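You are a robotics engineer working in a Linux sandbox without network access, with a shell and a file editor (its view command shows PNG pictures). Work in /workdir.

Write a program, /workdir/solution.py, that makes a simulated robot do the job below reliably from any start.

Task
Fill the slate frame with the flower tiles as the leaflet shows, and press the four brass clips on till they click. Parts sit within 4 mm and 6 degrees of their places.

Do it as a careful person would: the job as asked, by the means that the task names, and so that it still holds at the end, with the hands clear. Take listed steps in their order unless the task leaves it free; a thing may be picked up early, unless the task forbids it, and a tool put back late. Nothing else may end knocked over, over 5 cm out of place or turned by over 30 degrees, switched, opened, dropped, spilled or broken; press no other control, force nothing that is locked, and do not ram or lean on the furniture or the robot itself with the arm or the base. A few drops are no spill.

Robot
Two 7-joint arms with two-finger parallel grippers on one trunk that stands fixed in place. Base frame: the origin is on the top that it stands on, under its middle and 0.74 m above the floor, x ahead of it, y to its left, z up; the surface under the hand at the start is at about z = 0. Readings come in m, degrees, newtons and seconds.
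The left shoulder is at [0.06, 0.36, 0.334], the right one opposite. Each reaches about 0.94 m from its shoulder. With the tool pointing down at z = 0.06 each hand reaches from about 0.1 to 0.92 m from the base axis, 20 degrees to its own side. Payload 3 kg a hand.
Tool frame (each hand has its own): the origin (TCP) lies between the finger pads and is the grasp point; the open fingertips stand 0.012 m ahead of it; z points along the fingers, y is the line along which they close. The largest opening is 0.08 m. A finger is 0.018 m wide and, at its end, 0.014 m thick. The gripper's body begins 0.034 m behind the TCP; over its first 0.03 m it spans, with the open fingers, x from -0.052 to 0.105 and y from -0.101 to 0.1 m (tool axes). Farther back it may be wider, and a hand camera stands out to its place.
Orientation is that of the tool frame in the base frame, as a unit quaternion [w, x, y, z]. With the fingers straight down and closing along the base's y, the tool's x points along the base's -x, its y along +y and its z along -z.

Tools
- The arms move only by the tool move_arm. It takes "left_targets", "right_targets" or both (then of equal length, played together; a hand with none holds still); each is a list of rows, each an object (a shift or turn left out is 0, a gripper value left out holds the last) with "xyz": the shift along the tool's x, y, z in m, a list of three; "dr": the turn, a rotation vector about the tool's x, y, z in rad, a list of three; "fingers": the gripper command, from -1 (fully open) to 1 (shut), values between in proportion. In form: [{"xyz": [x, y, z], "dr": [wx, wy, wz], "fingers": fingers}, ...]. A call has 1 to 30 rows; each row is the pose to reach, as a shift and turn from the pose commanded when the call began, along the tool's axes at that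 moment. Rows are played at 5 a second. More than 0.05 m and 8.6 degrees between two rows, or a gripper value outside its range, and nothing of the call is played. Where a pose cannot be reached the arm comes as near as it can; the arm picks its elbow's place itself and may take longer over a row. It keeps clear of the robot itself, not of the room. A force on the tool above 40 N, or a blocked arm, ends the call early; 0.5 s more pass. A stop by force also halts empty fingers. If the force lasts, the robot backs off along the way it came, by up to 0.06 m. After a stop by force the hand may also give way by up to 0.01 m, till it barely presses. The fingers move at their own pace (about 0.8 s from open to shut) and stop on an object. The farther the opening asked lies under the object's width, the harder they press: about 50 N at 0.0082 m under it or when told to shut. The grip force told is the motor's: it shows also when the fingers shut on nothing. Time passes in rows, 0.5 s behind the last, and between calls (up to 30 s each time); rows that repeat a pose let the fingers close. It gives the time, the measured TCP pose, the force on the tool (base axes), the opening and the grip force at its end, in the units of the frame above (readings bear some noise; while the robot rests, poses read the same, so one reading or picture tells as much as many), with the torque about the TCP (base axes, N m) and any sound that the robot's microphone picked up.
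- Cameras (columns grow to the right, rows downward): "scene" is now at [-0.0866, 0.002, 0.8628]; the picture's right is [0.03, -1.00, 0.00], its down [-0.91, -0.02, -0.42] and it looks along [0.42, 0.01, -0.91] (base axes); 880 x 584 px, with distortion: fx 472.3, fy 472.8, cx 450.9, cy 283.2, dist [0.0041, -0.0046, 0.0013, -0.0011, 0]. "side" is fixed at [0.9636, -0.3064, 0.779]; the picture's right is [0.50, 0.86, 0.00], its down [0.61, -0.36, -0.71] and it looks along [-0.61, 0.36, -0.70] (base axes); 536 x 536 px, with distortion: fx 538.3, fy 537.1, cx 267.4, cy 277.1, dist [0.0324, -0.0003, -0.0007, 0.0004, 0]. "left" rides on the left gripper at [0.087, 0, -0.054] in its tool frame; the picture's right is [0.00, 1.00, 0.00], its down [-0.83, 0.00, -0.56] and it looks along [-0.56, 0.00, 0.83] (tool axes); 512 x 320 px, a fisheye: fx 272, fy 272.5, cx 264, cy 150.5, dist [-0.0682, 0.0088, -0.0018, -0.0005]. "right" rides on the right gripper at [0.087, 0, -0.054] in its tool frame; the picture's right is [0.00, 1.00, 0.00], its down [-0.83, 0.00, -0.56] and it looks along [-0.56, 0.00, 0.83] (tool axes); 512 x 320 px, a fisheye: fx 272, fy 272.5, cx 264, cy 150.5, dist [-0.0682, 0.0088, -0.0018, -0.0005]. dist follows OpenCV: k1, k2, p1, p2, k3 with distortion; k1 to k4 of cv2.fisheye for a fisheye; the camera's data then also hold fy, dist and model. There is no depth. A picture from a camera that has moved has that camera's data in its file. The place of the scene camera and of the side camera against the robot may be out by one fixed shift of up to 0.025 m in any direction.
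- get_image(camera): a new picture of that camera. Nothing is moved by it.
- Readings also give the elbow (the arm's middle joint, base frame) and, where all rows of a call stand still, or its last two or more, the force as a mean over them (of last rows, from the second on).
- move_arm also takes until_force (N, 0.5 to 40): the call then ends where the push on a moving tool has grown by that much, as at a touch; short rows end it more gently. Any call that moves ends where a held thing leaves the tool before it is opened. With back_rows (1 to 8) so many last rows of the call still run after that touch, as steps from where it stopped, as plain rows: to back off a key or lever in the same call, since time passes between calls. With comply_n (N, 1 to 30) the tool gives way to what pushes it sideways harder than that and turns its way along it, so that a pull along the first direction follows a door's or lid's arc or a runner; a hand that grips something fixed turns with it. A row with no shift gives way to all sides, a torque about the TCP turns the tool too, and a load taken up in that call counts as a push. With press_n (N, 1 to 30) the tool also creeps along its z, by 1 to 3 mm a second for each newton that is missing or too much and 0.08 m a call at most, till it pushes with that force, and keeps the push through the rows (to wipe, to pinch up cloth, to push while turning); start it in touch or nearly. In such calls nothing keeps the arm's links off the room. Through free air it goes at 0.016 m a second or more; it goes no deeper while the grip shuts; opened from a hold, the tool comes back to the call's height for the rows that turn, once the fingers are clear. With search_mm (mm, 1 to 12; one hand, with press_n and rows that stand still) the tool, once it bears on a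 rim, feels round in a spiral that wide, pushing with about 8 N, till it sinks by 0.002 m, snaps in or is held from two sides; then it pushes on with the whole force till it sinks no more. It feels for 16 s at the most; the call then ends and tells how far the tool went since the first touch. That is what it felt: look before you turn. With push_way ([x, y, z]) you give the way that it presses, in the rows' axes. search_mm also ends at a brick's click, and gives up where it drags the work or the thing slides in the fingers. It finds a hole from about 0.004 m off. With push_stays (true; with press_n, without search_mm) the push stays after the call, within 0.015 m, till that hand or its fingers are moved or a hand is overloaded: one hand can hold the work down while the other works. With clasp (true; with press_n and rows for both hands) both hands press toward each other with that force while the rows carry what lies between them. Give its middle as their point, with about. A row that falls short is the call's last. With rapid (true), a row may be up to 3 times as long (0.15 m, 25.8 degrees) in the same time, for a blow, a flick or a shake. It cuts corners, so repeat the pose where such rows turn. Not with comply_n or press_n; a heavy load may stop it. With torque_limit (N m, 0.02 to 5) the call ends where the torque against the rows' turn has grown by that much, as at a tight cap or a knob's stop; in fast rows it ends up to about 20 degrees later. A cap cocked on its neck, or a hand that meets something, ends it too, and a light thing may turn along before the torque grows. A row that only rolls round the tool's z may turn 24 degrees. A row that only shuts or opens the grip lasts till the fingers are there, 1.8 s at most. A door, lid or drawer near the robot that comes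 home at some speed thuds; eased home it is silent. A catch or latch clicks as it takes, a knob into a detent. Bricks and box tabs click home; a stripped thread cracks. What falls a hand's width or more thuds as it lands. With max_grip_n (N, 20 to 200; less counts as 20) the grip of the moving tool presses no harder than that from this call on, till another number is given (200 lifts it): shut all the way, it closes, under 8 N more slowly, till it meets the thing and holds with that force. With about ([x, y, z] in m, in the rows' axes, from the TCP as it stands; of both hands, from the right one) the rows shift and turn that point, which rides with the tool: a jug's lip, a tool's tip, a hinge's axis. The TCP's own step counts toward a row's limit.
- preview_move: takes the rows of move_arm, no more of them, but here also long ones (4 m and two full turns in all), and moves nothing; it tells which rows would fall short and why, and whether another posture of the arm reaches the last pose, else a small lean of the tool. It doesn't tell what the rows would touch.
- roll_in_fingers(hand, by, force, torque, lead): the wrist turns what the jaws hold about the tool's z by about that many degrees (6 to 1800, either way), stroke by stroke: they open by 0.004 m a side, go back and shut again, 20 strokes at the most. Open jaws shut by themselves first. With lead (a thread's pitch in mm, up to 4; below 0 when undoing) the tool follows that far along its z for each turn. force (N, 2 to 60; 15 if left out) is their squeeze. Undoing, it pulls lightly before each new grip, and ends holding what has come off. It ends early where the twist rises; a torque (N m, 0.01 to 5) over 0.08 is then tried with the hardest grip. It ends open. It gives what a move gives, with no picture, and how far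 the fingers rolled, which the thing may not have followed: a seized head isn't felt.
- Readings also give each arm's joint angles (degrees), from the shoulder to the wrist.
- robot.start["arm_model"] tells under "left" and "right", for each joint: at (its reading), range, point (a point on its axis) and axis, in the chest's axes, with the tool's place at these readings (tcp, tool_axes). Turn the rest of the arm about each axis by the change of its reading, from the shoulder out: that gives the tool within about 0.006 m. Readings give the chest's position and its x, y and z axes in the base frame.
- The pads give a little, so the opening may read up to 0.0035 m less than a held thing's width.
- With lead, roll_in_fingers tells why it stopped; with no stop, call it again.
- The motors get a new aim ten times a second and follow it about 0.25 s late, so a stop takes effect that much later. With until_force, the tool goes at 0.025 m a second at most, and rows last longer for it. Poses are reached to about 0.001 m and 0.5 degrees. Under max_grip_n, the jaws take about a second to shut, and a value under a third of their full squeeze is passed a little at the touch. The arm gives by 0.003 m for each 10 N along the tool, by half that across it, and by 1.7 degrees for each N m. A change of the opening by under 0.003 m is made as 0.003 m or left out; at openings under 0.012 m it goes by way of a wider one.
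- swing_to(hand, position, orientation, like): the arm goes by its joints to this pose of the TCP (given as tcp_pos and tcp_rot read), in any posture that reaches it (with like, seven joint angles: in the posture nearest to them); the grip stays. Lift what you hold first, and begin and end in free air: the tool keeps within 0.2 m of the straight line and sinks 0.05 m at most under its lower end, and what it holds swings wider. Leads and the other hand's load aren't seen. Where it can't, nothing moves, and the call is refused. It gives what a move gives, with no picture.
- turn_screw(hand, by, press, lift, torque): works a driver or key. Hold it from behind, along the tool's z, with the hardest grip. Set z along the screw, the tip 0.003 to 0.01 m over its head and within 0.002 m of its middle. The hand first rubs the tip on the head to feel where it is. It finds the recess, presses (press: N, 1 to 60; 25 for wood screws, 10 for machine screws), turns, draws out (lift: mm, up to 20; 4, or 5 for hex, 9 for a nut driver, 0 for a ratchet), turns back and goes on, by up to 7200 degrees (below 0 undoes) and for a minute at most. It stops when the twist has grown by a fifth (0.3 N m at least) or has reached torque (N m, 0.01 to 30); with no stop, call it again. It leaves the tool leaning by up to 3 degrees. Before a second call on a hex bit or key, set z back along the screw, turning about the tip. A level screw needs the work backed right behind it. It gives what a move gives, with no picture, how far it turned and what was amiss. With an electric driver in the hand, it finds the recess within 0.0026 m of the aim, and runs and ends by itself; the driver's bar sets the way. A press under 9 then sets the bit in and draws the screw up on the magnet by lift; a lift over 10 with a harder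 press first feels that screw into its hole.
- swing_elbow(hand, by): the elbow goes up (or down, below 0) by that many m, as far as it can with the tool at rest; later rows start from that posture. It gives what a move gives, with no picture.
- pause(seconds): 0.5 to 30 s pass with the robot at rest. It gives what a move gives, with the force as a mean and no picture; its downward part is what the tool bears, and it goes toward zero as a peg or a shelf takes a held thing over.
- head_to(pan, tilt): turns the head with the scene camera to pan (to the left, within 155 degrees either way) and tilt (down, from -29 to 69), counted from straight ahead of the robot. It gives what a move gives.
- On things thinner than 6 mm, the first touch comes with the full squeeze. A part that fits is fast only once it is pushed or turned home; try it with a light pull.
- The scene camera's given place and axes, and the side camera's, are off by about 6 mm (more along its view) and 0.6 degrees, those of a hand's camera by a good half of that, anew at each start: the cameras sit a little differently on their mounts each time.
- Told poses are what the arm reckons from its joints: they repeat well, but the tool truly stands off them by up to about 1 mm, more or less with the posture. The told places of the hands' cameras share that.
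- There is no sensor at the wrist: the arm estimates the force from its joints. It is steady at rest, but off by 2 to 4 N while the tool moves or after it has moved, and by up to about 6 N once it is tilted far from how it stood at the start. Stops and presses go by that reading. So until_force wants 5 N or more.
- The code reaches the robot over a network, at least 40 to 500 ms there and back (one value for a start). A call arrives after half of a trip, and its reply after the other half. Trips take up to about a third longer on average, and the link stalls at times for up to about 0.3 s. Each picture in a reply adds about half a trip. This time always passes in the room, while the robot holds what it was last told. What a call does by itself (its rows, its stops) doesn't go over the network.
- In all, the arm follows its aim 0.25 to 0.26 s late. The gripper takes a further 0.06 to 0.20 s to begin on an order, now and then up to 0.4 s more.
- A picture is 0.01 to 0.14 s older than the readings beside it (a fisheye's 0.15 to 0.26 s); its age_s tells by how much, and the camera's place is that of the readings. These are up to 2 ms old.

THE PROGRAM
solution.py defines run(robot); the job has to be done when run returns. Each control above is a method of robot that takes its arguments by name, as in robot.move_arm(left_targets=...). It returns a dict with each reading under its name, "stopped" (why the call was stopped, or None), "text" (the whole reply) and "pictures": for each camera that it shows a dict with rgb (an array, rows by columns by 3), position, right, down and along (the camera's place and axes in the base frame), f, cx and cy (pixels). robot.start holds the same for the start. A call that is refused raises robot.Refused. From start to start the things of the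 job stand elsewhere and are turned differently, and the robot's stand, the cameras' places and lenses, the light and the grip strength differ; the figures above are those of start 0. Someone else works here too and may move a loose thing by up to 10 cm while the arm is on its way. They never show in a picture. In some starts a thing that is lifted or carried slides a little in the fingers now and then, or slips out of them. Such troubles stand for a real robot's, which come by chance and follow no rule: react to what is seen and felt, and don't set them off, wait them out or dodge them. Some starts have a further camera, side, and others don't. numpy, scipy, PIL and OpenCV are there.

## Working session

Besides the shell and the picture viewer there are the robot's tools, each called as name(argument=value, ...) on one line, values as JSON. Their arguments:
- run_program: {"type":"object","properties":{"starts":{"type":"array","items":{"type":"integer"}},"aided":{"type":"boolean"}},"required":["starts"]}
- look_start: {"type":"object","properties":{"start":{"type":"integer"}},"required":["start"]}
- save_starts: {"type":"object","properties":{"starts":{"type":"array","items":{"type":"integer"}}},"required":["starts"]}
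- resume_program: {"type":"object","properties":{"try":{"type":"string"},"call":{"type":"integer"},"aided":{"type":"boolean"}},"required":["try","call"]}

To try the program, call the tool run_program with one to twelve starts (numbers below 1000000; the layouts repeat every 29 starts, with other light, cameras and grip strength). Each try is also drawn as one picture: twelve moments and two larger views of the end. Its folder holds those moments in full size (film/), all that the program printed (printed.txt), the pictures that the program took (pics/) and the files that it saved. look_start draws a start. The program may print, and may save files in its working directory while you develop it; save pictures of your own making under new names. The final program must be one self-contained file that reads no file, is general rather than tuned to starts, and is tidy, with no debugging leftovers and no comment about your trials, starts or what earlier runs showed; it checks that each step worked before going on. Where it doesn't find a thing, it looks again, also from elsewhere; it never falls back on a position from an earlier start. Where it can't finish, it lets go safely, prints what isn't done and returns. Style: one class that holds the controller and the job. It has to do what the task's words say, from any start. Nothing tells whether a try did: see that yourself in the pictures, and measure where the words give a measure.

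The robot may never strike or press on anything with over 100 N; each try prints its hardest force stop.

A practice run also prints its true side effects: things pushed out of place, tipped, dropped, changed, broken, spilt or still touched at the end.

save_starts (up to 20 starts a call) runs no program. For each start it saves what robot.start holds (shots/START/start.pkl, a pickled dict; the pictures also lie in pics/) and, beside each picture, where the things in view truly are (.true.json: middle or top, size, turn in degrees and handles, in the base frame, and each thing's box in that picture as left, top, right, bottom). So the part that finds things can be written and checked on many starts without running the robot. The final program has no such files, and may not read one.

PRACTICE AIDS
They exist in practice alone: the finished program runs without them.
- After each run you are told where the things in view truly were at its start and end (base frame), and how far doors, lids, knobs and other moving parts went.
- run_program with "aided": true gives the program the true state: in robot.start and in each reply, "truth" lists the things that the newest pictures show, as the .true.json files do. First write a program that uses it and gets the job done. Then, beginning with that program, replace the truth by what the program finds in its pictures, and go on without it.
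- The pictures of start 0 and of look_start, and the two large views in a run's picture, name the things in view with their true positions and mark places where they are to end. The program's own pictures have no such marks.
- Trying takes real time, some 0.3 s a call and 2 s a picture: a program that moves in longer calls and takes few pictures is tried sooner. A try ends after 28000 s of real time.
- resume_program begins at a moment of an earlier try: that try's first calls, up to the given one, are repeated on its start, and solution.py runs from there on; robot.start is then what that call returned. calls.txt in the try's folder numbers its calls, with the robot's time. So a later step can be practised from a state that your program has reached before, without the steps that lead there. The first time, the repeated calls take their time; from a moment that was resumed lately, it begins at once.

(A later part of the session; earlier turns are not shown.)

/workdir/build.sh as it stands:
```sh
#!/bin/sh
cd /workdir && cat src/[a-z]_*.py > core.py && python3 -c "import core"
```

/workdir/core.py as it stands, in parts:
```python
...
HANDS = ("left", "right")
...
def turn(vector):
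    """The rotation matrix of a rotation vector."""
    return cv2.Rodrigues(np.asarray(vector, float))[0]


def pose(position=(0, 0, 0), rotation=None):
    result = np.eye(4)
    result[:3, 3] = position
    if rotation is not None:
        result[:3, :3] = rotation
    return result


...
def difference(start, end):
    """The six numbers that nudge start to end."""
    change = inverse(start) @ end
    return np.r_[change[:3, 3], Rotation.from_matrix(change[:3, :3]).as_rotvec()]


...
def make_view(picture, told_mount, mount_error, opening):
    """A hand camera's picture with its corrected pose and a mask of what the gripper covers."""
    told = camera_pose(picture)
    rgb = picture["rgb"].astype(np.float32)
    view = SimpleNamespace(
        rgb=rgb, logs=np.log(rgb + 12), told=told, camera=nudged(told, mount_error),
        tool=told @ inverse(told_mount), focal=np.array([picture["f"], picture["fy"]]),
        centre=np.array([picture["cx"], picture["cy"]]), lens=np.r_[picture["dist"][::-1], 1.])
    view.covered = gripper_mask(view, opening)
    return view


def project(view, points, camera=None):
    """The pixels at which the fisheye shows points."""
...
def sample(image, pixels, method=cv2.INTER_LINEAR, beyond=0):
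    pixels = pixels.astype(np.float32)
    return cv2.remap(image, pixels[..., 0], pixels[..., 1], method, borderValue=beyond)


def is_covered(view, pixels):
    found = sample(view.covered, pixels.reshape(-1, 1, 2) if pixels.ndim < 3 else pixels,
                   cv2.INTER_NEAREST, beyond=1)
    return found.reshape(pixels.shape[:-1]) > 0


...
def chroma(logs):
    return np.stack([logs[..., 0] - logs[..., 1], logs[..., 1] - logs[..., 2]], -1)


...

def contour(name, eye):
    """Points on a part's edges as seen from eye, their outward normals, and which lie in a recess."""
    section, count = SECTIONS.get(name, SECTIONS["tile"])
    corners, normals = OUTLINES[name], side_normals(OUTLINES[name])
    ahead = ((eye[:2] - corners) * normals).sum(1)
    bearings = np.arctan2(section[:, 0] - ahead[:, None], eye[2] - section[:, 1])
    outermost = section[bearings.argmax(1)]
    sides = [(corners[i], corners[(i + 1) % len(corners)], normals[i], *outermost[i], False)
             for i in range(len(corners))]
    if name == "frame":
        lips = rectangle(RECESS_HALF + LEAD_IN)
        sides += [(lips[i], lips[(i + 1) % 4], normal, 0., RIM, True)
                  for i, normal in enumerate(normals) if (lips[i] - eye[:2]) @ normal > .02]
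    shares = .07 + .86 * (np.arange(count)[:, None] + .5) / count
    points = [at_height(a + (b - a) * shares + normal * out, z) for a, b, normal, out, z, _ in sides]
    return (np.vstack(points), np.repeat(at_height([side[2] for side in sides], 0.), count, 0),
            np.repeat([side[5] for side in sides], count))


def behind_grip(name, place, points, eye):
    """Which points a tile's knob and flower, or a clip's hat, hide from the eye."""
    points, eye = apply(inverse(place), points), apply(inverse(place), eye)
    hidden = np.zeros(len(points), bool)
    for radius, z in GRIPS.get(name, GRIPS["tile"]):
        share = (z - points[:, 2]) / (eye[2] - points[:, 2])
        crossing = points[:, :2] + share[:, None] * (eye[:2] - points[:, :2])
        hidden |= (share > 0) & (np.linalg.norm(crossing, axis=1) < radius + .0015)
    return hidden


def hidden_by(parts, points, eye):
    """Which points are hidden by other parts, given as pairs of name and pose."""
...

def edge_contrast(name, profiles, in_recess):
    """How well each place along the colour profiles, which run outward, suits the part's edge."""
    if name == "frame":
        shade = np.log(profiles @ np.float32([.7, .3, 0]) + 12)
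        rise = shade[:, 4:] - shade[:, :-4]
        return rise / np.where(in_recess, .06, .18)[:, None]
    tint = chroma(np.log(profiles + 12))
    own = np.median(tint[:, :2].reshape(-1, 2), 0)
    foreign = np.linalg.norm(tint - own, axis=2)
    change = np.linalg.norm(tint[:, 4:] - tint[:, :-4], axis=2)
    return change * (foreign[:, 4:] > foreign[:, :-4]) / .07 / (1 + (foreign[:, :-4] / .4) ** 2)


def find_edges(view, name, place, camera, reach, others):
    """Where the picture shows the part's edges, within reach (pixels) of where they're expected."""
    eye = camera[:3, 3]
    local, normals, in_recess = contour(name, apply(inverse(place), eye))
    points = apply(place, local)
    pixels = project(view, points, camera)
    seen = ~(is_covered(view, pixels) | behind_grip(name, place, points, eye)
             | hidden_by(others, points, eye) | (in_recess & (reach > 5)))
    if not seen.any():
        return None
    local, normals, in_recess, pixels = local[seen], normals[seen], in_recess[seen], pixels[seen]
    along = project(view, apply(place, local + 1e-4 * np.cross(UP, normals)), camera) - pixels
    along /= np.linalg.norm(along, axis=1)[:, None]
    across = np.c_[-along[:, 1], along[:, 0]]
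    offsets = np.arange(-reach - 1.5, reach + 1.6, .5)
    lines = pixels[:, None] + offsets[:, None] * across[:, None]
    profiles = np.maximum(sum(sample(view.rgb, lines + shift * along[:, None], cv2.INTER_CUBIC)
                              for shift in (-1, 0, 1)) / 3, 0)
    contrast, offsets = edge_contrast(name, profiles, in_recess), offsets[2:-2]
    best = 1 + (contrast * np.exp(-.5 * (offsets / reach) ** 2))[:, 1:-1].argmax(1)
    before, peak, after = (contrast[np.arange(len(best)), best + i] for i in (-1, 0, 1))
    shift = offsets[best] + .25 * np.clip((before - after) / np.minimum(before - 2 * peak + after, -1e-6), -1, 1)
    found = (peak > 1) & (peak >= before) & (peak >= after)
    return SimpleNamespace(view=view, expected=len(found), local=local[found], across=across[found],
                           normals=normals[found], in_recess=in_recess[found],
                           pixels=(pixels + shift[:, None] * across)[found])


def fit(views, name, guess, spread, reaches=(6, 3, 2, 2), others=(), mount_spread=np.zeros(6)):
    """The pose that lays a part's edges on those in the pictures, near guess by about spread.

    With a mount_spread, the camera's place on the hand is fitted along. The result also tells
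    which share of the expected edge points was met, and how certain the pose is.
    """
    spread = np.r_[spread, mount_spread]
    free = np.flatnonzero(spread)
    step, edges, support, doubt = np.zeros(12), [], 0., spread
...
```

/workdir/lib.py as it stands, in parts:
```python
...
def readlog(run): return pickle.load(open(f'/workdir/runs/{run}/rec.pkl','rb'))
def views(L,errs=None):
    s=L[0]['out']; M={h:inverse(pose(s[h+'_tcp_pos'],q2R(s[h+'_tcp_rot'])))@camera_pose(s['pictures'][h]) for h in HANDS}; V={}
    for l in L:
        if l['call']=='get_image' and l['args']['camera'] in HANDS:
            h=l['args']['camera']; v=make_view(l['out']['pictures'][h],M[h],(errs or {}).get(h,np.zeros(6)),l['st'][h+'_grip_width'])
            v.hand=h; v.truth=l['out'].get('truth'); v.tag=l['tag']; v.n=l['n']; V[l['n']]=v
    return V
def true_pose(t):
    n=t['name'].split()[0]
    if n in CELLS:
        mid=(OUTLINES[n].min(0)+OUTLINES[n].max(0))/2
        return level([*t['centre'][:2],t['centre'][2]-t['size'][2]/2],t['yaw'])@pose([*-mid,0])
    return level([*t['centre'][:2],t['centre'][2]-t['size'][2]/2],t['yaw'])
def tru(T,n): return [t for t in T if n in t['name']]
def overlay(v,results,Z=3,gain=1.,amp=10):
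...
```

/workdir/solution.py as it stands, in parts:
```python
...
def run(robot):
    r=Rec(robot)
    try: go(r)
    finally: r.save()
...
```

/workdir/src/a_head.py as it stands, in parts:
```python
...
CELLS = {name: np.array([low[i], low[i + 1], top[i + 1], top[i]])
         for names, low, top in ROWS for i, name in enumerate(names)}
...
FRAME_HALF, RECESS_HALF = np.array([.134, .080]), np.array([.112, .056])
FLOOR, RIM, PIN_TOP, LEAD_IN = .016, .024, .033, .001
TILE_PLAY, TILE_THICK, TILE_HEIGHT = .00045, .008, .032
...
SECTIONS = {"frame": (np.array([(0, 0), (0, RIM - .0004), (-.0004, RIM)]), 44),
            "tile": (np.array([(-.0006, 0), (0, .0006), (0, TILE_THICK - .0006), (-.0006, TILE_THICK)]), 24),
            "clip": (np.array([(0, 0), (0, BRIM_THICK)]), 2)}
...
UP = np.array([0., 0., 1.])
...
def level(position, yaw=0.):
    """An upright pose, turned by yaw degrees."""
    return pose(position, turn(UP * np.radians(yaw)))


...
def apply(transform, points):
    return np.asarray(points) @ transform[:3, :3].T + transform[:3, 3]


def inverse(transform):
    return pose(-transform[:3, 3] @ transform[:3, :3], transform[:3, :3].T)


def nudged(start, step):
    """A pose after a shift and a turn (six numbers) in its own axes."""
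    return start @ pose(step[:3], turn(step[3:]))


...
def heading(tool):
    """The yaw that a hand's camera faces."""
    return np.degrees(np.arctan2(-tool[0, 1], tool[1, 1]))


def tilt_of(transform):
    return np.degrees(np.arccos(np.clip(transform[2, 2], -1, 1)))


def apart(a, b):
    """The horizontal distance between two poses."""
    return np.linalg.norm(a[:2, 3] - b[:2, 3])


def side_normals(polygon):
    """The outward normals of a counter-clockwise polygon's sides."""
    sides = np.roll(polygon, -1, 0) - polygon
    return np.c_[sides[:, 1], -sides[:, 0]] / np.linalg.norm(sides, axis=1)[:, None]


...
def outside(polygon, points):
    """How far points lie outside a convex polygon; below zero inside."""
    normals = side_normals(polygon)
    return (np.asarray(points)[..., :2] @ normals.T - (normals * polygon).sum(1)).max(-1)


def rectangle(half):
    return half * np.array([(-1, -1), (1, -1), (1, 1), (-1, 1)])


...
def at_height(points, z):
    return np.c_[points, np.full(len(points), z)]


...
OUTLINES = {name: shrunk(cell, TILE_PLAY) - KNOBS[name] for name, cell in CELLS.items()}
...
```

```bash
cd /workdir && ls runs | tail -6 && cat > u4.py <<'EOF'
from lib import *
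import core
def variant(g):
    def ec(name,profiles,in_recess):
        if name=='frame':
            I=profiles@np.float32([.7,.3,0])
            sh=np.log(I+12); rl=(sh[:,4:]-sh[:,:-4])/np.where(in_recess,.06,.18)[:,None]
            if g==0: return rl
            s=(I/100)**g; r=s[:,4:]-s[:,:-4]
            return r/np.maximum(r.max(1,keepdims=True),1e-6)*rl.max(1,keepdims=True)
        return orig(name,profiles,in_recess)
    return ec
orig=core.edge_contrast
for run in('013_start1','013_start2','013_start4','013_start24'):
  L=readlog(run)
  for g in(0,1,2.2):
    core.edge_contrast=variant(g)
    V=views(L); F=true_pose(tru(L[0]['out']['truth'],'slate')[0])
    for h in HANDS:
        C=[v for v in V.values() if v.hand==h and v.tag=='cal']
        if run.endswith('24'): F0=F@pose([0,0,.003],turn([.14,0,0]))
        else: F0=F
        c=fit(C,'frame',F0,[.01,.01,.002,.05,.05,.05],(14,8,4,2.5,2.5),mount_spread=[.004]*3+[.008]*3)
        S=[v for v in views(L,{h:c.mount}).values() if v.hand==h and v.tag=='frame']
        D=[difference(c.pose,fit([v],'frame',c.pose,[.003,.003,.003,.002,.002,.01],(4,2.5,2.5)).pose)*U for v in S]
        print(run,g,h,'sup %.2f'%c.support,'F',difference(F,c.pose)*U,'mount',c.mount*U,'z',np.array([d[2] for d in D]))
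EOF
python3 u4.py
```

```text
011_start0
012_start0
013_start1
013_start2
013_start24
013_start4
013_start1 0 left sup 0.58 F [-0.3  -1.13 -0.04  0.48  0.91 -0.02] mount [-3.25  0.61  0.08  0.17  0.23  0.15] z [-0.11  0.45  0.32  0.12]
013_start1 0 right sup 0.65 F [ 0.46 -0.11  0.05 -0.04  0.94 -0.13] mount [2.22 1.23 0.8  0.08 0.15 0.02] z [-0.36  0.42  0.68  1.26]
013_start1 1 left sup 0.60 F [-0.4  -1.03  0.02  0.23  0.89  0.  ] mount [-3.12  0.42  0.35  0.18  0.2   0.13] z [0.31 0.46 0.52 0.24]
013_start1 1 right sup 0.71 F [ 0.88  0.25  0.04 -0.07  1.22 -0.07] mount [ 1.85  0.69  0.57 -0.02  0.2   0.06] z [-0.34  0.44  0.66  1.35]
013_start1 2.2 left sup 0.63 F [ 0.05 -0.82  0.07  0.05  1.1   0.05] mount [-3.1   0.42  0.57  0.22  0.19  0.12] z [-0.05  0.35  0.27  0.33]
013_start1 2.2 right sup 0.74 F [ 1.06  0.42  0.08 -0.18  1.29 -0.07] mount [ 1.94  0.24  0.5  -0.1   0.18  0.05] z [-0.08  0.53  0.72  1.41]
013_start2 0 left sup 0.71 F [ 0.89 -0.13 -0.75 -0.15 -0.09 -0.2 ] mount [-0.46  2.37 -2.26 -0.04 -0.15 -0.05] z [-0.62  0.13 -0.43  0.38]
013_start2 0 right sup 0.65 F [ 0.12  0.6  -0.21 -0.17 -0.54 -0.07] mount [-2.14  3.19  1.68  0.61 -0.19 -0.07] z [-0.62  0.09  0.25  0.28]
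013_start2 1 left sup 0.74 F [ 1.19 -0.11 -0.73 -0.03  0.15 -0.2 ] mount [-0.45  2.52 -1.95  0.03 -0.15 -0.03] z [-0.63 -0.08 -0.56  0.65]
013_start2 1 right sup 0.67 F [ 0.38  0.51 -0.16 -0.27 -0.39 -0.11] mount [-2.38  3.1   1.92  0.63 -0.14 -0.05] z [-0.48  0.03  0.18  0.11]
013_start2 2.2 left sup 0.75 F [ 1.42 -0.24 -0.66 -0.17  0.32 -0.26] mount [-0.34  2.36 -1.71  0.03 -0.18 -0.04] z [-0.51 -0.07 -0.14  0.45]
013_start2 2.2 right sup 0.67 F [ 0.73  0.48  0.03 -0.22 -0.11 -0.18] mount [-2.89  2.69  2.12  0.58 -0.04  0.  ] z [ 0.43 -0.08  0.93  0.21]
013_start4 0 left sup 0.61 F [-0.17  0.66 -0.74 -0.08  0.01 -0.25] mount [-1.1   1.15 -2.71  0.23  0.06  0.04] z [-0.47 -0.01 -0.15  0.6 ]
013_start4 0 right sup 0.62 F [-0.08  0.04  0.02 -0.03  0.1   0.09] mount [1.68 1.91 1.07 0.17 0.12 0.02] z [0.11 0.55 0.17 0.22]
013_start4 1 left sup 0.65 F [-0.04  0.7  -0.72 -0.05  0.05 -0.24] mount [-0.85  1.39 -2.33  0.32  0.01  0.02] z [-0.42  0.07 -0.23  0.81]
013_start4 1 right sup 0.66 F [-0.    0.03  0.1  -0.06  0.16  0.1 ] mount [1.84 1.66 1.24 0.12 0.1  0.01] z [0.23 0.06 0.06 0.1 ]
013_start4 2.2 left sup 0.71 F [ 0.15  0.64 -0.64  0.01  0.13 -0.24] mount [-0.76  1.37 -1.96  0.35 -0.    0.02] z [-0.34 -0.09 -0.41  0.53]
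013_start4 2.2 right sup 0.72 F [ 0.45 -0.1   0.1  -0.13  0.39  0.03] mount [ 2.14  1.76  1.43  0.18  0.04 -0.  ] z [-0.18  0.25  0.12  0.17]
013_start24 0 left sup 0.64 F [-0.03  2.3   2.92  7.19 -0.13 -0.53] mount [ 0.38  3.16  0.08 -0.09  0.15  0.04] z [-0.74  0.09  0.93  0.22]
013_start24 0 right sup 0.58 F [ 1.2   2.14  3.42  7.16 -0.72 -0.44] mount [-0.21  1.56  1.33  0.24 -0.34 -0.16] z [-0.18  0.05  1.06  1.43]
013_start24 1 left sup 0.69 F [-0.01  2.23  2.98  7.21 -0.11 -0.54] mount [ 0.54  3.27  0.3  -0.03  0.11  0.01] z [-0.48  0.11  0.88  1.03]
013_start24 1 right sup 0.60 F [ 1.3   2.14  3.47  7.23 -0.76 -0.42] mount [-0.11  1.68  1.62  0.28 -0.36 -0.17] z [ 0.15 -0.07  0.98  1.47]
013_start24 2.2 left sup 0.75 F [ 0.11  2.11  3.    7.14 -0.01 -0.58] mount [ 0.93  3.3   0.56  0.01  0.03 -0.02] z [-0.36  0.26  0.71  0.82]
013_start24 2.2 right sup 0.62 F [ 1.46  2.11  3.52  7.25 -0.76 -0.44] mount [-0.1   2.51  2.08  0.51 -0.38 -0.18] z [ 0.21 -0.06  0.89  1.44]
```

```bash
cd /workdir && python3 - <<'EOF'
p='/workdir/src/b_vision.py'; s=open(p).read()
a=s.index("def edge_contrast"); b=s.index("def fit(")
s=s[:a]+'''def edge_contrast(name, shades, in_recess):
    """How well each place along colour profiles, which run outward, suits the part's edge."""
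    if name == "frame":
        shade = shades @ np.float32([.7, .3, 0])
        return (shade[:, 4:] - shade[:, :-4]) / np.where(in_recess, .06, .18)[:, None]
    tint = chroma(shades)
    own = np.median(tint[:, :2].reshape(-1, 2), 0)
    foreign = np.linalg.norm(tint - own, axis=2)
    change = np.linalg.norm(tint[:, 4:] - tint[:, :-4], axis=2)
    return change * (foreign[:, 4:] > foreign[:, :-4]) / .07 / (1 + (foreign[:, :-4] / .4) ** 2)


def half_way(name, light):
    """Where, in samples from the middle, short profiles hold as much light from inside as outside."""
    inner, outer = light[:, 0], light[:, -1]
    way = inner - outer
    if name != "frame":
        unit = outer / (np.linalg.norm(outer, axis=1)[:, None] + 1e-9)
        way = way - UNMIX * (way * unit).sum(1)[:, None] * unit
    share = ((light - outer[:, None]) * way[:, None]).sum(2) / (((inner - outer) * way).sum(1)[:, None] + 1e-12)
    return np.clip(share, -.1, 1.1).sum(1) - light.shape[1] / 2


def find_edges(view, name, place, camera, reach, others):
    """Where the picture shows the part's edges, within reach (pixels) of where they're expected."""
    eye = camera[:3, 3]
    local, normals, in_recess = contour(name, apply(inverse(place), eye))
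    points = apply(place, local)
    pixels = project(view, points, camera)
    seen = ~(is_covered(view, pixels) | behind_grip(name, place, points, eye)
             | hidden_by(others, points, eye) | (in_recess & (reach > 5)))
    if not seen.any():
        return None
    local, normals, in_recess, pixels = local[seen], normals[seen], in_recess[seen], pixels[seen]
    along = project(view, apply(place, local + 1e-4 * np.cross(UP, normals)), camera) - pixels
    along /= np.linalg.norm(along, axis=1)[:, None]
    across = np.c_[-along[:, 1], along[:, 0]]

    def profiles(offsets):
        lines = pixels[:, None] + offsets[..., None] * across[:, None]
        return np.maximum(sum(sample(view.light, lines + shift * along[:, None], cv2.INTER_CUBIC)
                              for shift in (-1, 0, 1)) / 3, 0)

    offsets = np.arange(-reach - 1.5, reach + 1.6, .5)
    contrast = edge_contrast(name, np.log(255 * profiles(offsets) ** (1 / GAMMA) + 12), in_recess)
    offsets = offsets[2:-2]
    best = 1 + (contrast * np.exp(-.5 * (offsets / reach) ** 2))[:, 1:-1].argmax(1)
    before, peak, after = (contrast[np.arange(len(best)), best + i] for i in (-1, 0, 1))
    found = (peak > 1) & (peak >= before) & (peak >= after)
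    shift = offsets[best]
    for _ in range(2):
        shift = shift + .5 * np.clip(half_way(name, profiles(shift[:, None] + np.arange(-SPAN, SPAN + .1, .5))), -2, 2)
    return SimpleNamespace(view=view, expected=len(found), local=local[found], across=across[found],
                           normals=normals[found], in_recess=in_recess[found],
                           pixels=(pixels + shift[:, None] * across)[found])


'''+s[b:]
s=s.replace("rgb=rgb, logs=np.log(rgb + 12), told","rgb=rgb, light=(rgb / 255) ** GAMMA, told")
s=s.replace('''    outermost = section[bearings.argmax(1)]
''','''    outermost = section[bearings.argmax(1)]
    if name in CELLS:
        outermost[ahead < GRAZE * eye[2]] = section[-1]
''')
open(p,'w').write(s)
p='/workdir/src/a_head.py'; s=open(p).read()
s=s.replace("UP = np","GAMMA, UNMIX, SPAN, GRAZE = 2.2, .8, 2., .15\nUP = np")
open(p,'w').write(s)
EOF
./build.sh; cat > u5.py <<'EOF'
from lib import *
import core
DATA=[]
for run in('013_start1','013_start2','013_start4','013_start24'):
    L=readlog(run); V=views(L); F=true_pose(tru(L[0]['out']['truth'],'slate')[0]); E={}
    for h in HANDS:
        C=[v for v in V.values() if v.hand==h and v.tag=='cal']
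        F0=F@pose([0,0,.003],turn([.14,0,0])) if run.endswith('24') else F
        c=fit(C,'frame',F0,[.01,.01,.001,.05,.05,.05],(14,8,4,2.5,2.5),mount_spread=[.004]*3+[.008]*3); E[h]=c.mount
        S=[v for v in views(L,{h:c.mount}).values() if v.hand==h and v.tag=='frame']
        D=[difference(c.pose,fit([v],'frame',c.pose,[.003,.003,.003,.002,.002,.01],(4,2.5,2.5)).pose)*U for v in S]
        print(run,h,'sup %.2f'%c.support,'F',difference(F,c.pose)*U,'z',np.array([d[2] for d in D]))
    V=views(L,E)
    for n in CELLS:
        S=[v for v in V.values() if v.tag==n]
        if len(S)==3 and tru(S[0].truth,n)[0]['tilt']<1: DATA.append((run,n,S,true_pose(tru(S[0].truth,n)[0])))
print(len(DATA))
def test(show=False):
    Z=[];SP=[]
    for run,n,S,g in DATA:
        g[2,3]=.012 if g[2,3]>.006 else 0
        R=[fit([v],n,g,[.003,.003,.005,.004,.004,.05]) for v in S]; D=np.array([difference(g,r.pose)*U for r in R]); Z.append(np.r_[D[:,2],D[:,5]]);SP+=[r.support for r in R]
        if show: print(run,n,D[:,2],D[:,5],np.array([r.support for r in R]))
    return 'mean',np.mean(Z,0),'sd',np.std(Z,0),'%.2f'%np.mean(SP)
for um,sp,gr in((0,2,-9),(0,2,.15),(0,2,.3),(.8,2,-9),(.8,2,.15),(.8,2,.3),(1,2,.3),(.8,1.5,.3),(0,1.5,.3)):
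    core.UNMIX,core.SPAN,core.GRAZE=um,sp,gr; print(um,sp,gr,*test())
EOF
python3 u5.py
```

```text
013_start1 left sup 0.49 F [-0.45 -1.03  0.05  0.14  0.82 -0.07] z [ 0.32  0.3   0.31 -0.15]
013_start1 right sup 0.61 F [ 0.97  0.35  0.02 -0.21  1.24 -0.12] z [-0.14  0.47  0.67  1.33]
013_start2 left sup 0.74 F [ 1.53 -0.17 -0.21 -0.14  0.46 -0.28] z [-0.48 -0.11 -0.23  0.49]
013_start2 right sup 0.62 F [ 0.83  0.54  0.02 -0.09 -0.04 -0.2 ] z [ 0.78 -0.01  0.54  0.22]
013_start4 left sup 0.60 F [ 0.01  0.67 -0.19 -0.02  0.08 -0.24] z [-0.33  0.09  0.61  0.58]
013_start4 right sup 0.56 F [-0.28  0.07  0.06  0.04  0.02  0.15] z [ 0.13  0.53  0.17 -0.27]
013_start24 left sup 0.71 F [-0.16  2.17  3.24  7.06 -0.06 -0.59] z [-0.67  0.02  0.53  0.56]
013_start24 right sup 0.53 F [ 1.55  2.04  3.36  7.3  -0.6  -0.42] z [ 0.21 -0.02  0.86  1.45]
19
0 2 -9 mean [-1.16 -0.58 -0.2  -0.03  0.05  0.05] sd [3.27 2.43 2.82 0.49 0.39 0.35] 0.54
0 2 0.15 mean [ 0.89  1.24  0.55 -0.12  0.17  0.07] sd [3.48 3.99 3.55 0.64 0.37 0.26] 0.52
0 2 0.3 mean [ 2.69  1.82  1.18 -0.11  0.03 -0.05] sd [3.17 3.7  3.1  0.8  0.53 0.72] 0.52
0.8 2 -9 mean [-0.98 -0.88 -0.32  0.07  0.2   0.04] sd [3.38 2.8  2.85 0.45 0.35 0.24] 0.58
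0.8 2 0.15 mean [1.08 1.46 0.68 0.1  0.16 0.09] sd [3.68 4.02 3.33 0.48 0.34 0.22] 0.55
0.8 2 0.3 mean [ 3.04  1.93  1.35 -0.01  0.01 -0.05] sd [3.07 3.7  2.98 0.52 0.48 0.46] 0.55
1 2 0.3 mean [ 2.87  2.05  1.7   0.03 -0.12  0.02] sd [3.   2.87 2.81 0.44 0.47 0.3 ] 0.59
0.8 1.5 0.3 mean [ 2.17  2.09  1.56 -0.03 -0.    0.04] sd [3.02 3.71 2.96 0.44 0.46 0.2 ] 0.61
0 1.5 0.3 mean [ 2.39  1.87  1.46 -0.1   0.03  0.06] sd [3.34 3.69 3.09 0.51 0.52 0.22] 0.57
```

```bash
cd /workdir && cat > u6.py <<'EOF'
exec(open('u5.py').read().split("for um,sp,gr")[0].replace("print(run,h,","0 and print(run,h,"))
core.UNMIX,core.SPAN,core.GRAZE=.8,2,.15
test(True)
I=[]
for k in(0,3,7,10,14,17):
    run,n,S,g=DATA[k]; v=S[1]; r=fit([v],n,g,[.003,.003,.005,.004,.004,.05]); im=overlay(v,[r],4,1.3); c=(project(v,r.pose[:3,3])*4).astype(int); I.append(im[c[1]-280:c[1]+240,c[0]-280:c[0]+280])
cv2.imwrite('v/a.png',np.vstack([np.hstack(I[:3]),np.hstack(I[3:])]))
EOF
python3 u6.py
```

```text
19
013_start1 teal [-5.47 -6.08 -0.8 ] [0.65 0.82 0.09] [0.57 0.36 0.73]
013_start1 orange [ 3.31  2.78 -0.72] [-0.34 -0.33 -0.25] [0.41 0.53 0.76]
013_start1 purple [-1.05 -0.88 -0.68] [-0.14 -0.17 -0.33] [0.88 0.92 0.89]
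013_start1 yellow [1.64 2.54 0.  ] [ 0.37 -0.11  0.  ] [0.49 0.35 0.  ]
013_start1 blue [0.4  0.85 0.51] [0.03 0.2  0.05] [0.49 0.71 0.83]
013_start2 teal [-2.44 -3.19 -3.63] [0.37 0.23 0.33] [0.55 0.53 0.44]
013_start2 orange [3.19 3.31 1.78] [-0.64  0.   -0.17] [0.31 0.32 0.47]
013_start2 purple [0.29 1.27 0.69] [0.14 0.36 0.12] [0.6  0.47 0.56]
013_start2 yellow [0.85 3.61 3.5 ] [1.04 0.53 0.43] [0.33 0.32 0.27]
013_start2 blue [-1.94 -3.21 -3.52] [-0.12 -0.1   0.43] [0.81 0.78 0.7 ]
013_start4 teal [-0.75 -0.93 -1.81] [0.4  0.12 0.14] [0.53 0.5  0.56]
013_start4 orange [ 0.43  1.43 -3.59] [ 0.21 -0.11  0.34] [0.67 0.59 0.72]
013_start4 yellow [-2.08 -0.88 -2.37] [-0.44 -0.25  0.25] [0.48 0.39 0.43]
013_start4 blue [-4.5  -4.56 -2.94] [-0.27  0.63 -0.06] [0.68 0.55 0.46]
013_start24 teal [5.38 7.72 5.08] [0.31 0.32 0.13] [0.61 0.63 0.55]
013_start24 orange [8.32 7.96 5.15] [-0.48  0.02 -0.2 ] [0.3  0.47 0.39]
013_start24 purple [8.11 7.57 6.45] [1.1  0.65 0.32] [0.54 0.58 0.46]
013_start24 yellow [4.26 6.25 6.23] [-0.49 -0.23  0.04] [0.44 0.56 0.55]
013_start24 blue [2.51 2.14 3.62] [0.18 0.49 0.13] [0.62 0.62 0.84]
```

View /workdir/v/a.png

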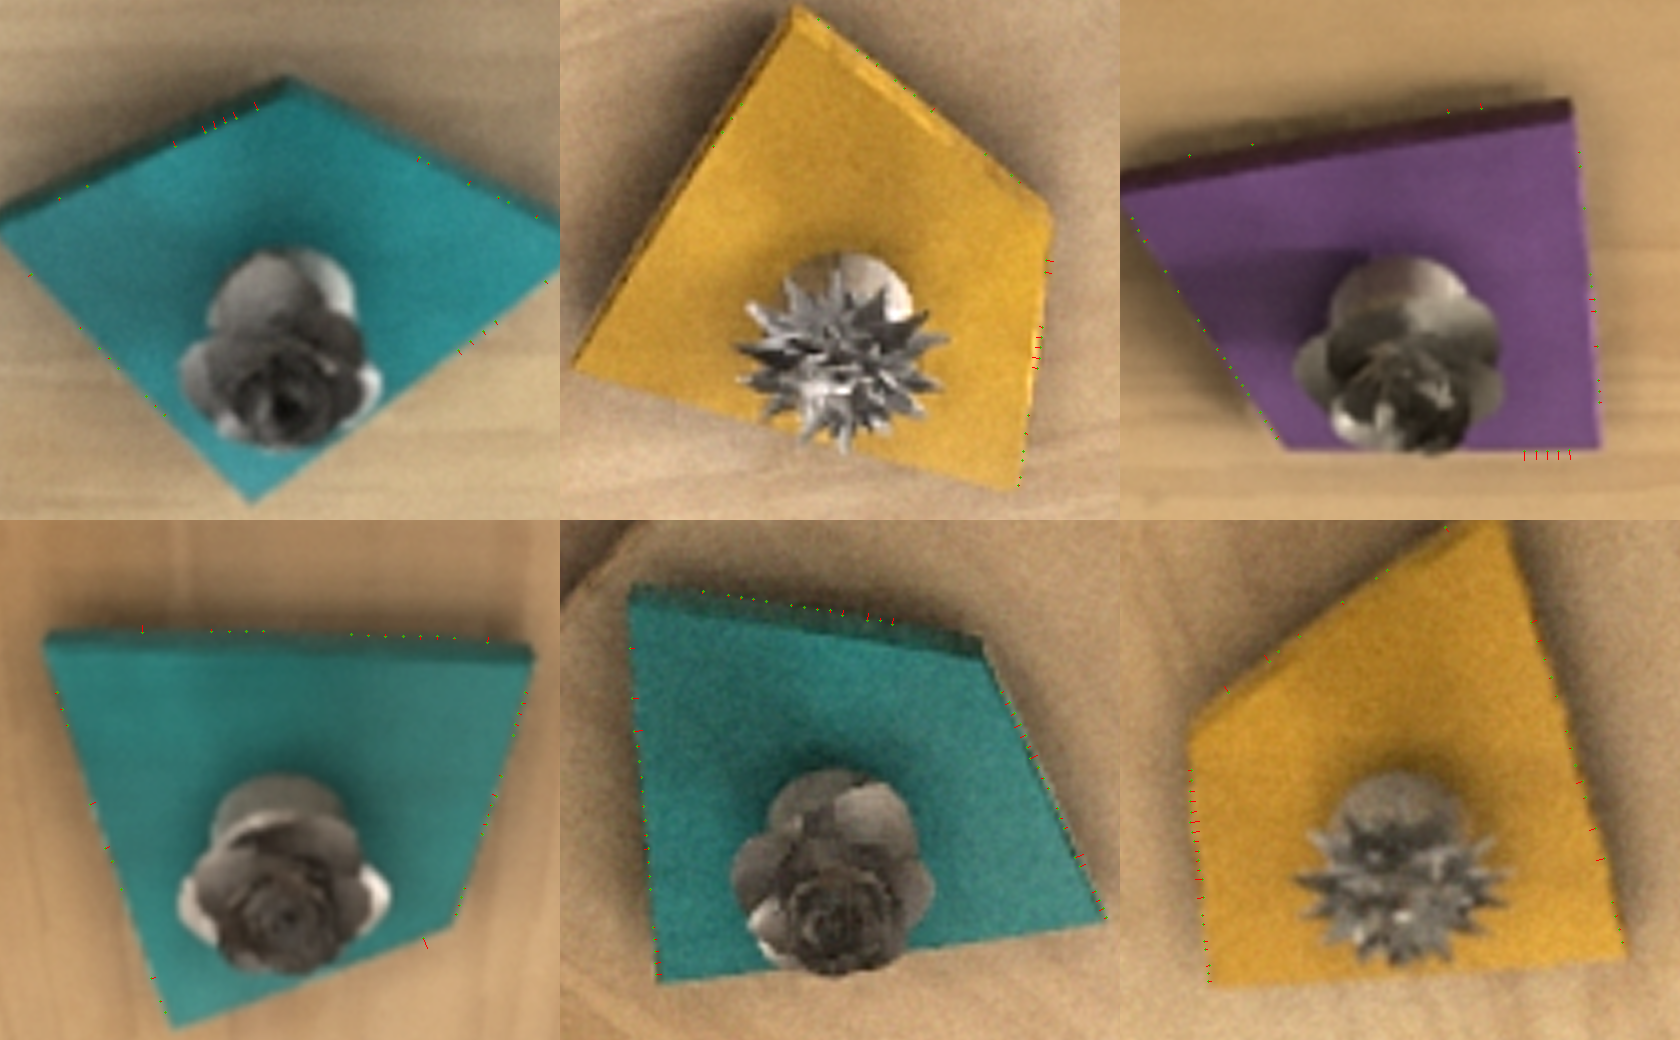

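```bash
cd /workdir && python3 - <<'EOF'
p='/workdir/src/b_vision.py'; s=open(p).read()
a=s.index("def contour"); b=s.index("def behind_grip")
s=s[:a]+'''def contour(name, eye):
    """Points on a part's edges as seen from eye, with their outward normals.

    Also tells which points lie in the frame's recess, and how far each may be off because it
    belongs to a glazed wall seen so flatly that it mirrors its surroundings.
    """
    section, count = SECTIONS.get(name, SECTIONS["tile"])
    corners, normals = OUTLINES[name], side_normals(OUTLINES[name])
    ahead = ((eye[:2] - corners) * normals).sum(1)
    outermost = section[np.arctan2(section[:, 0] - ahead[:, None], eye[2] - section[:, 1]).argmax(1)]
    mirrors = (ahead > 0) & (ahead < GRAZE * eye[2]) & (name in CELLS)
    outermost[mirrors] = 0, TILE_THICK / 2
    vague = mirrors * ahead / eye[2] * TILE_THICK / 2
    sides = [(corners[i], corners[(i + 1) % len(corners)], normals[i], *outermost[i], False, vague[i])
             for i in range(len(corners))]
    if name == "frame":
        lips = rectangle(RECESS_HALF + LEAD_IN)
        sides += [(lips[i], lips[(i + 1) % 4], normal, 0., RIM, True, .0003)
                  for i, normal in enumerate(normals) if (lips[i] - eye[:2]) @ normal > .02]
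    shares = .07 + .86 * (np.arange(count)[:, None] + .5) / count
    points = [at_height(a + (b - a) * shares + normal * out, z) for a, b, normal, out, z, _, _ in sides]
    normals, in_recess, vague = (np.repeat([side[i] for side in sides], count, 0) for i in (2, 5, 6))
    return np.vstack(points), at_height(normals, 0.), in_recess, vague


'''+s[b:]
a=s.index("def edge_contrast")
s=s[:a]+'''def edge_contrast(name, profiles, in_recess):
    """How well each place along colour profiles, which run outward, suits the part's edge."""
    if name == "frame":
        shade = profiles @ np.float32([.7, .3, 0]) + 12
        rise = (shade[:, 4:] ** 2 - shade[:, :-4] ** 2) / (shade ** 2).mean(1)[:, None]
        return rise / np.where(in_recess, .1, .3)[:, None]
    tint = chroma(np.log(profiles + 12))
    own = np.median(tint[:, :2].reshape(-1, 2), 0)
    foreign = np.linalg.norm(tint - own, axis=2)
    change = np.linalg.norm(tint[:, 4:] - tint[:, :-4], axis=2)
    return change * (foreign[:, 4:] > foreign[:, :-4]) / .06 / (1 + (foreign[:, :-4] / .6) ** 2)


def find_edges(view, name, place, camera, reach, others):
    """Where the picture shows the part's edges, within reach (pixels) of where they're expected."""
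    eye = camera[:3, 3]
    local, normals, in_recess, vague = contour(name, apply(inverse(place), eye))
    points = apply(place, local)
    pixels = project(view, points, camera)
    seen = ~(is_covered(view, pixels) | behind_grip(name, place, points, eye)
             | hidden_by(others, points, eye) | (in_recess & (reach > 5)))
    if not seen.any():
        return None
    along = project(view, apply(place, local + 1e-4 * np.cross(UP, normals)), camera) - pixels
    along /= np.linalg.norm(along, axis=1)[:, None]
    across = np.c_[-along[:, 1], along[:, 0]]
    offsets = np.arange(-reach - 1.5, reach + 1.6, .5)
    lines = pixels[seen, None] + offsets[:, None] * across[seen, None]
    profiles = np.maximum(sum(sample(view.rgb, lines + shift * along[seen, None], cv2.INTER_CUBIC)
                              for shift in (-1, 0, 1)) / 3, 0)
    contrast, offsets = edge_contrast(name, profiles, in_recess[seen]), offsets[2:-2]
    best = 1 + (contrast * np.exp(-.5 * (offsets / reach) ** 2))[:, 1:-1].argmax(1)
    before, peak, after = (contrast[np.arange(len(best)), best + i] for i in (-1, 0, 1))
    shift = offsets[best] + .25 * np.clip((before - after) / np.minimum(before - 2 * peak + after, -1e-6), -1, 1)
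    sharp = (peak > 1) & (peak >= before) & (peak >= after)
    found = np.flatnonzero(seen)[sharp]
    vague = vague[found] * view.focal[0] / np.linalg.norm(points[found] - eye, axis=1)
    return SimpleNamespace(view=view, expected=(seen & ~in_recess).sum(), local=local[found], across=across[found],
                           in_recess=in_recess[found], noise=np.hypot(1, 3 * vague),
                           pixels=pixels[found] + shift[sharp, None] * across[found])


def fit(views, name, guess, spread, reaches=(6, 3, 2, 2), others=(), mount_spread=(0,) * 6):
    """The pose that lays a part's edges on those in the pictures, near guess by about spread.

    Blur makes a part look larger or smaller, so that swell is fitted along, and with a
    mount_spread the camera's place on the hand as well. The result also tells which share of the
    expected edge points was met (support), and how uncertain the pose is (doubt).
    """
    spread = np.r_[spread, mount_spread, SWELL]
    free = np.flatnonzero(spread)
    step, doubt, support, edges = np.zeros(13), spread.copy(), 0., []

    def misfit(trial):
        place = nudged(guess, trial[:6])
        return np.concatenate([
            (((project(e.view, apply(place, e.local), nudged(e.view.camera, trial[6:12])) - e.pixels)
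              * e.across).sum(1) + trial[12]) / e.noise for e in edges])

    for reach in reaches:
        edges = [find_edges(view, name, nudged(guess, step[:6]), nudged(view.camera, step[6:12]), reach, others)
                 for view in views]
        edges = [e for e in edges if e]
        if sum(len(e.local) for e in edges) < 6:
            support = 0.
            break
        for _ in range(4):
            errors = misfit(step)
            slopes = np.array([misfit(step + 1e-3 * unit) - errors for unit in np.diag(spread)[free]]).T / 1e-3
            weights = 1 / (1 + (errors / max(.6, reach / 5)) ** 2) / NOISE ** 2
            normal = slopes.T @ (slopes * weights[:, None]) + np.eye(len(free))
            step[free] -= spread[free] * np.linalg.solve(
                normal, slopes.T @ (weights * errors) + step[free] / spread[free])
        met = (np.abs(misfit(step)) < 1.2) & ~np.concatenate([e.in_recess for e in edges])
        support = met.sum() / max(sum(e.expected for e in edges), 1)
        doubt[free] = spread[free] * np.sqrt(np.diag(np.linalg.inv(normal)))
    return SimpleNamespace(pose=nudged(guess, step[:6]), mount=step[6:12], support=support, doubt=doubt[:6],
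                           edges=edges, swell=step[12])
'''
s=s.replace("light=(rgb / 255) ** GAMMA, ","")
open(p,'w').write(s)
p='/workdir/src/a_head.py'; s=open(p).read()
s=s.replace("GAMMA, UNMIX, SPAN, GRAZE = 2.2, .8, 2., .15","SWELL, NOISE, GRAZE = .6, 1.2, .3")
open(p,'w').write(s)
EOF
./build.sh; cat > u5.py <<'EOF'
from lib import *
import core
DATA=[]
for run in('013_start1','013_start2','013_start4','013_start24'):
    L=readlog(run); V=views(L); F=true_pose(tru(L[0]['out']['truth'],'slate')[0]); E={}
    for h in HANDS:
        C=[v for v in V.values() if v.hand==h and v.tag=='cal']
        F0=F@pose([0,0,.0015],turn([.13,0,0])) if run.endswith('24') else F
        c=fit(C,'frame',F0,[.01,.01,.0005,.05,.05,.05],(14,8,4,2.5,2.5),mount_spread=[.004]*3+[.008]*3); E[h]=c.mount
        S=[v for v in views(L,{h:c.mount}).values() if v.hand==h and v.tag=='frame']
        R=[fit([v],'frame',c.pose,[.003,.003,.0006,.002,.002,.01],(4,2.5,2.5)) for v in S]
        D=np.array([difference(c.pose,r.pose)*U for r in R])
        print(run,h,'sup %.2f sw %.2f'%(c.support,c.swell),'F',difference(F,c.pose)*U,'xyz',D[:,0],D[:,1],D[:,2])
    V=views(L,E)
    for n in CELLS:
        S=[v for v in V.values() if v.tag==n]
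        if len(S)==3 and tru(S[0].truth,n)[0]['tilt']<1 and apart(true_pose(tru(S[0].truth,n)[0]),true_pose(tru(S[2].truth,n)[0]))<.003: DATA.append((run,n,S,true_pose(tru(S[0].truth,n)[0])))
def test(show=False):
    Z=[];SP=[];J=[]
    for run,n,S,g in DATA:
        g[2,3]=.012 if g[2,3]>.006 else 0
        R=[fit([v],n,g,[.003,.003,.0005,.004,.004,.05]) for v in S]; G=pose(g[:3,3],level([0,0,0],heading(S[0].tool))[:3,:3])
        D=np.array([np.r_[apply(inverse(G),r.pose[:3,3])*1e3,difference(g,r.pose)[5]*57.3,r.swell] for r in R]); Z.append(D.ravel());SP+=[r.support for r in R]
        j=fit(S,n,g,[.005,.005,.005,.2,.2,.05]); J.append(np.r_[apply(inverse(G),j.pose[:3,3])*1e3,tilt_of(j.pose)])
        if show: print(run,n,D[:,0],D[:,1],D[:,3],D[:,4],np.array([r.support for r in R]),J[-1])
    return '\n mean',np.mean(Z,0),'\n sd  ',np.std(Z,0),'%.2f'%np.mean(SP),'\n joint',np.mean(J,0),np.std(J,0)
for gr in(0,.3,.45):
    core.GRAZE=gr; print(gr,*test(gr==.3))
EOF
python3 u5.py
```

```text
013_start1 left sup 0.77 sw -0.22 F [-0.31 -0.96  0.02  0.14  0.9  -0.01] xyz [0.   0.31 0.08 1.24] [-0.29 -0.18  0.09  0.48] [ 0.02  0.04 -0.04 -0.18]
013_start1 right sup 0.82 sw -0.70 F [ 0.4   0.1   0.04 -0.37  0.95 -0.19] xyz [ 0.13  0.08 -0.85 -0.72] [-0.02  0.24 -0.27 -0.27] [-0.42 -0.56 -0.17 -0.08]
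013_start2 left sup 0.69 sw 0.11 F [ 1.35 -0.1  -0.05  0.03  0.4  -0.21] xyz [ 0.16  0.06 -0.3   0.04] [-0.1  -0.23 -1.4  -1.  ] [-0.14 -0.08  0.05  0.37]
013_start2 right sup 0.54 sw 0.42 F [ 0.56  0.55 -0.01 -0.21 -0.26 -0.12] xyz [ 0.98 -0.17 -1.16 -0.67] [ 0.03  0.19  0.41 -0.29] [0.03 0.25 0.43 0.8 ]
013_start4 left sup 0.87 sw -0.09 F [ 0.15  0.67 -0.05 -0.03  0.14 -0.25] xyz [-0.43 -0.75 -0.62 -0.7 ] [-0.19  0.41  0.63  1.06] [-0.08 -0.03  0.28  0.34]
013_start4 right sup 0.90 sw -0.21 F [-0.23  0.05  0.02  0.06  0.05  0.15] xyz [-0.1  -0.35 -0.21 -0.24] [-0.02  0.46  0.03  0.24] [-0.06  0.03 -0.15 -0.2 ]
013_start24 left sup 0.85 sw -0.29 F [-0.65  2.04  1.79  7.17 -0.22 -0.51] xyz [0.02 0.31 0.47 0.3 ] [ 0.12 -0.08  0.24 -0.02] [-0.24 -0.27 -0.09 -0.05]
013_start24 right sup 0.70 sw -0.17 F [ 1.03  1.82  1.8   7.77 -0.6  -0.23] xyz [-0.34 -0.71 -0.3   0.06] [ 1.51  0.29 -0.79 -1.16] [0.15 0.03 0.21 0.36]
0 
 mean [ 0.54  0.09 -0.04  0.18 -0.29  0.91  0.21 -0.05  0.19 -0.29  1.03  0.27 -0.06  0.21 -0.23] 
 sd   [1.16 0.8  0.06 0.8  0.35 1.02 0.96 0.09 0.57 0.37 1.15 1.05 0.17 0.55 0.43] 0.55 
 joint [ 0.64  0.19 -0.1   2.  ] [1.13 0.84 1.75 1.31]
013_start1 teal [-2.17  1.04 -0.15] [-0.98  1.4  -1.3 ] [-0.02 -0.06  0.27] [-0.12 -0.16 -0.43] [0.36 0.46 0.43] [ 0.35 -0.46 -1.05  0.55]
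013_start1 orange [-0.22 -0.55 -0.52] [-0.76 -0.48 -0.43] [-0.15 -0.71  0.41] [-0.39 -0.57 -0.7 ] [0.58 0.32 0.38] [ 0.88 -0.42 -2.    0.42]
013_start1 purple [-1.   -0.51 -0.62] [0.34 0.24 0.2 ] [-0.4  -0.58 -0.42] [-0.15 -0.92 -0.93] [0.75 0.47 0.38] [ 0.62  0.24 -2.03  0.44]
013_start1 blue [-1.34 -0.63 -0.02] [ 0.01 -0.06  0.34] [0.21 0.46 0.04] [-0.54 -0.99  0.02] [0.33 0.39 0.6 ] [ 0.19 -0.32 -1.67  1.05]
013_start2 teal [0.74 1.08 0.86] [1.11 1.07 1.02] [-0.12  0.16  0.33] [-0.61 -0.48  0.02] [0.6  0.7  0.37] [0.36 1.09 1.09 1.74]
013_start2 orange [-0.56  2.97  0.56] [-0.66 -0.9   0.47] [-0.79  0.11 -0.47] [ 0.12 -0.03 -0.04] [0.83 0.46 0.66] [ 0.25 -0.6   0.59  1.5 ]
013_start2 purple [1.44 1.18 1.84] [0.29 0.44 0.61] [0.38 0.67 0.35] [-0.2  -0.21 -0.12] [0.72 0.76 0.82] [0.56 0.36 1.07 1.95]
013_start2 yellow [-2.35 -0.28  0.24] [-0.1   0.57 -0.33] [0.79 1.48 2.05] [0.78 0.23 0.33] [0.62 0.45 0.42] [-3.03 -0.12  4.27  5.28]
013_start2 blue [-0.18  0.36  1.07] [-0.17 -0.97 -0.03] [-0.15 -0.2  -0.32] [-0.05 -0.12 -0.01] [0.61 0.62 0.59] [-0.45 -0.25  1.72  1.26]
013_start4 teal [-1.92 -0.12 -0.5 ] [ 0.44 -0.7   0.75] [ 0.32 -0.01 -0.04] [-0.54 -0.13 -1.54] [0.29 0.36 0.  ] [ 0.38  0.28 -2.06  1.25]
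013_start4 orange [-0.41  2.1   0.39] [-0.98 -1.73 -1.52] [0.19 0.54 0.38] [-0.48 -0.11 -0.04] [0.5  0.74 0.55] [ 0.47 -1.07 -0.68  1.15]
013_start4 yellow [0.92 0.81 0.78] [1.63 1.62 1.  ] [ 0.56 -0.52  0.52] [-0.14 -0.3  -0.07] [0.6  0.58 0.57] [ 1.91  1.6  -2.11  1.51]
013_start4 blue [-0.31  1.02  1.2 ] [-1.81 -1.74 -1.38] [-0.13 -0.48 -0.21] [-0.06 -0.19 -0.5 ] [0.6  0.55 0.34] [ 0.97 -1.52 -0.18  1.48]
013_start24 teal [2.62 1.22 1.93] [-0.94 -0.77 -0.85] [0.59 0.49 0.5 ] [ 0.26 -0.28 -0.32] [0.73 0.81 0.82] [ 2.22 -0.83 -0.74  1.42]
013_start24 orange [1.64 1.45 2.07] [0.25 1.77 1.8 ] [-0.56 -0.34 -0.34] [-0.01 -0.08 -0.07] [0.71 0.52 0.65] [ 1.73  1.77 -0.55  1.92]
013_start24 purple [1.45 2.07 2.38] [1.23 0.96 0.81] [0.9  1.02 0.97] [ 0.22 -0.29 -0.23] [0.65 0.51 0.51] [0.5  1.54 1.89 3.66]
013_start24 yellow [-0.2   0.74  1.61] [-0.03  0.53  1.29] [0.19 0.22 0.19] [0.02 0.27 0.27] [0.59 0.59 0.6 ] [-0.16  0.71  2.35  2.82]
013_start24 blue [-0.3  -0.52  0.52] [-0.31 -0.55  0.19] [-0.16 -0.16 -0.04] [-0.18 -0.06 -0.05] [0.7  0.74 0.88] [-1.18 -0.22  1.81  2.11]
0.3 
 mean [-0.12 -0.08 -0.02  0.09 -0.11  0.75  0.04 -0.04  0.12 -0.24  0.76  0.15 -0.07  0.23 -0.25] 
 sd   [1.34 0.85 0.06 0.44 0.33 1.01 1.05 0.09 0.57 0.32 0.91 0.93 0.18 0.58 0.44] 0.56 
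 joint [0.37 0.1  0.09 1.75] [1.14 0.91 1.8  1.15]
0.45 
 mean [-0.68 -0.08 -0.03  0.03 -0.12 -0.17  0.02 -0.03  0.09 -0.11  0.65  0.07 -0.05  0.2  -0.18] 
 sd   [0.78 0.96 0.06 0.42 0.36 1.26 0.98 0.09 0.57 0.31 0.92 0.95 0.16 0.61 0.41] 0.55 
 joint [-0.06  0.02  0.32  1.91] [1.03 0.87 1.71 1.32]
```

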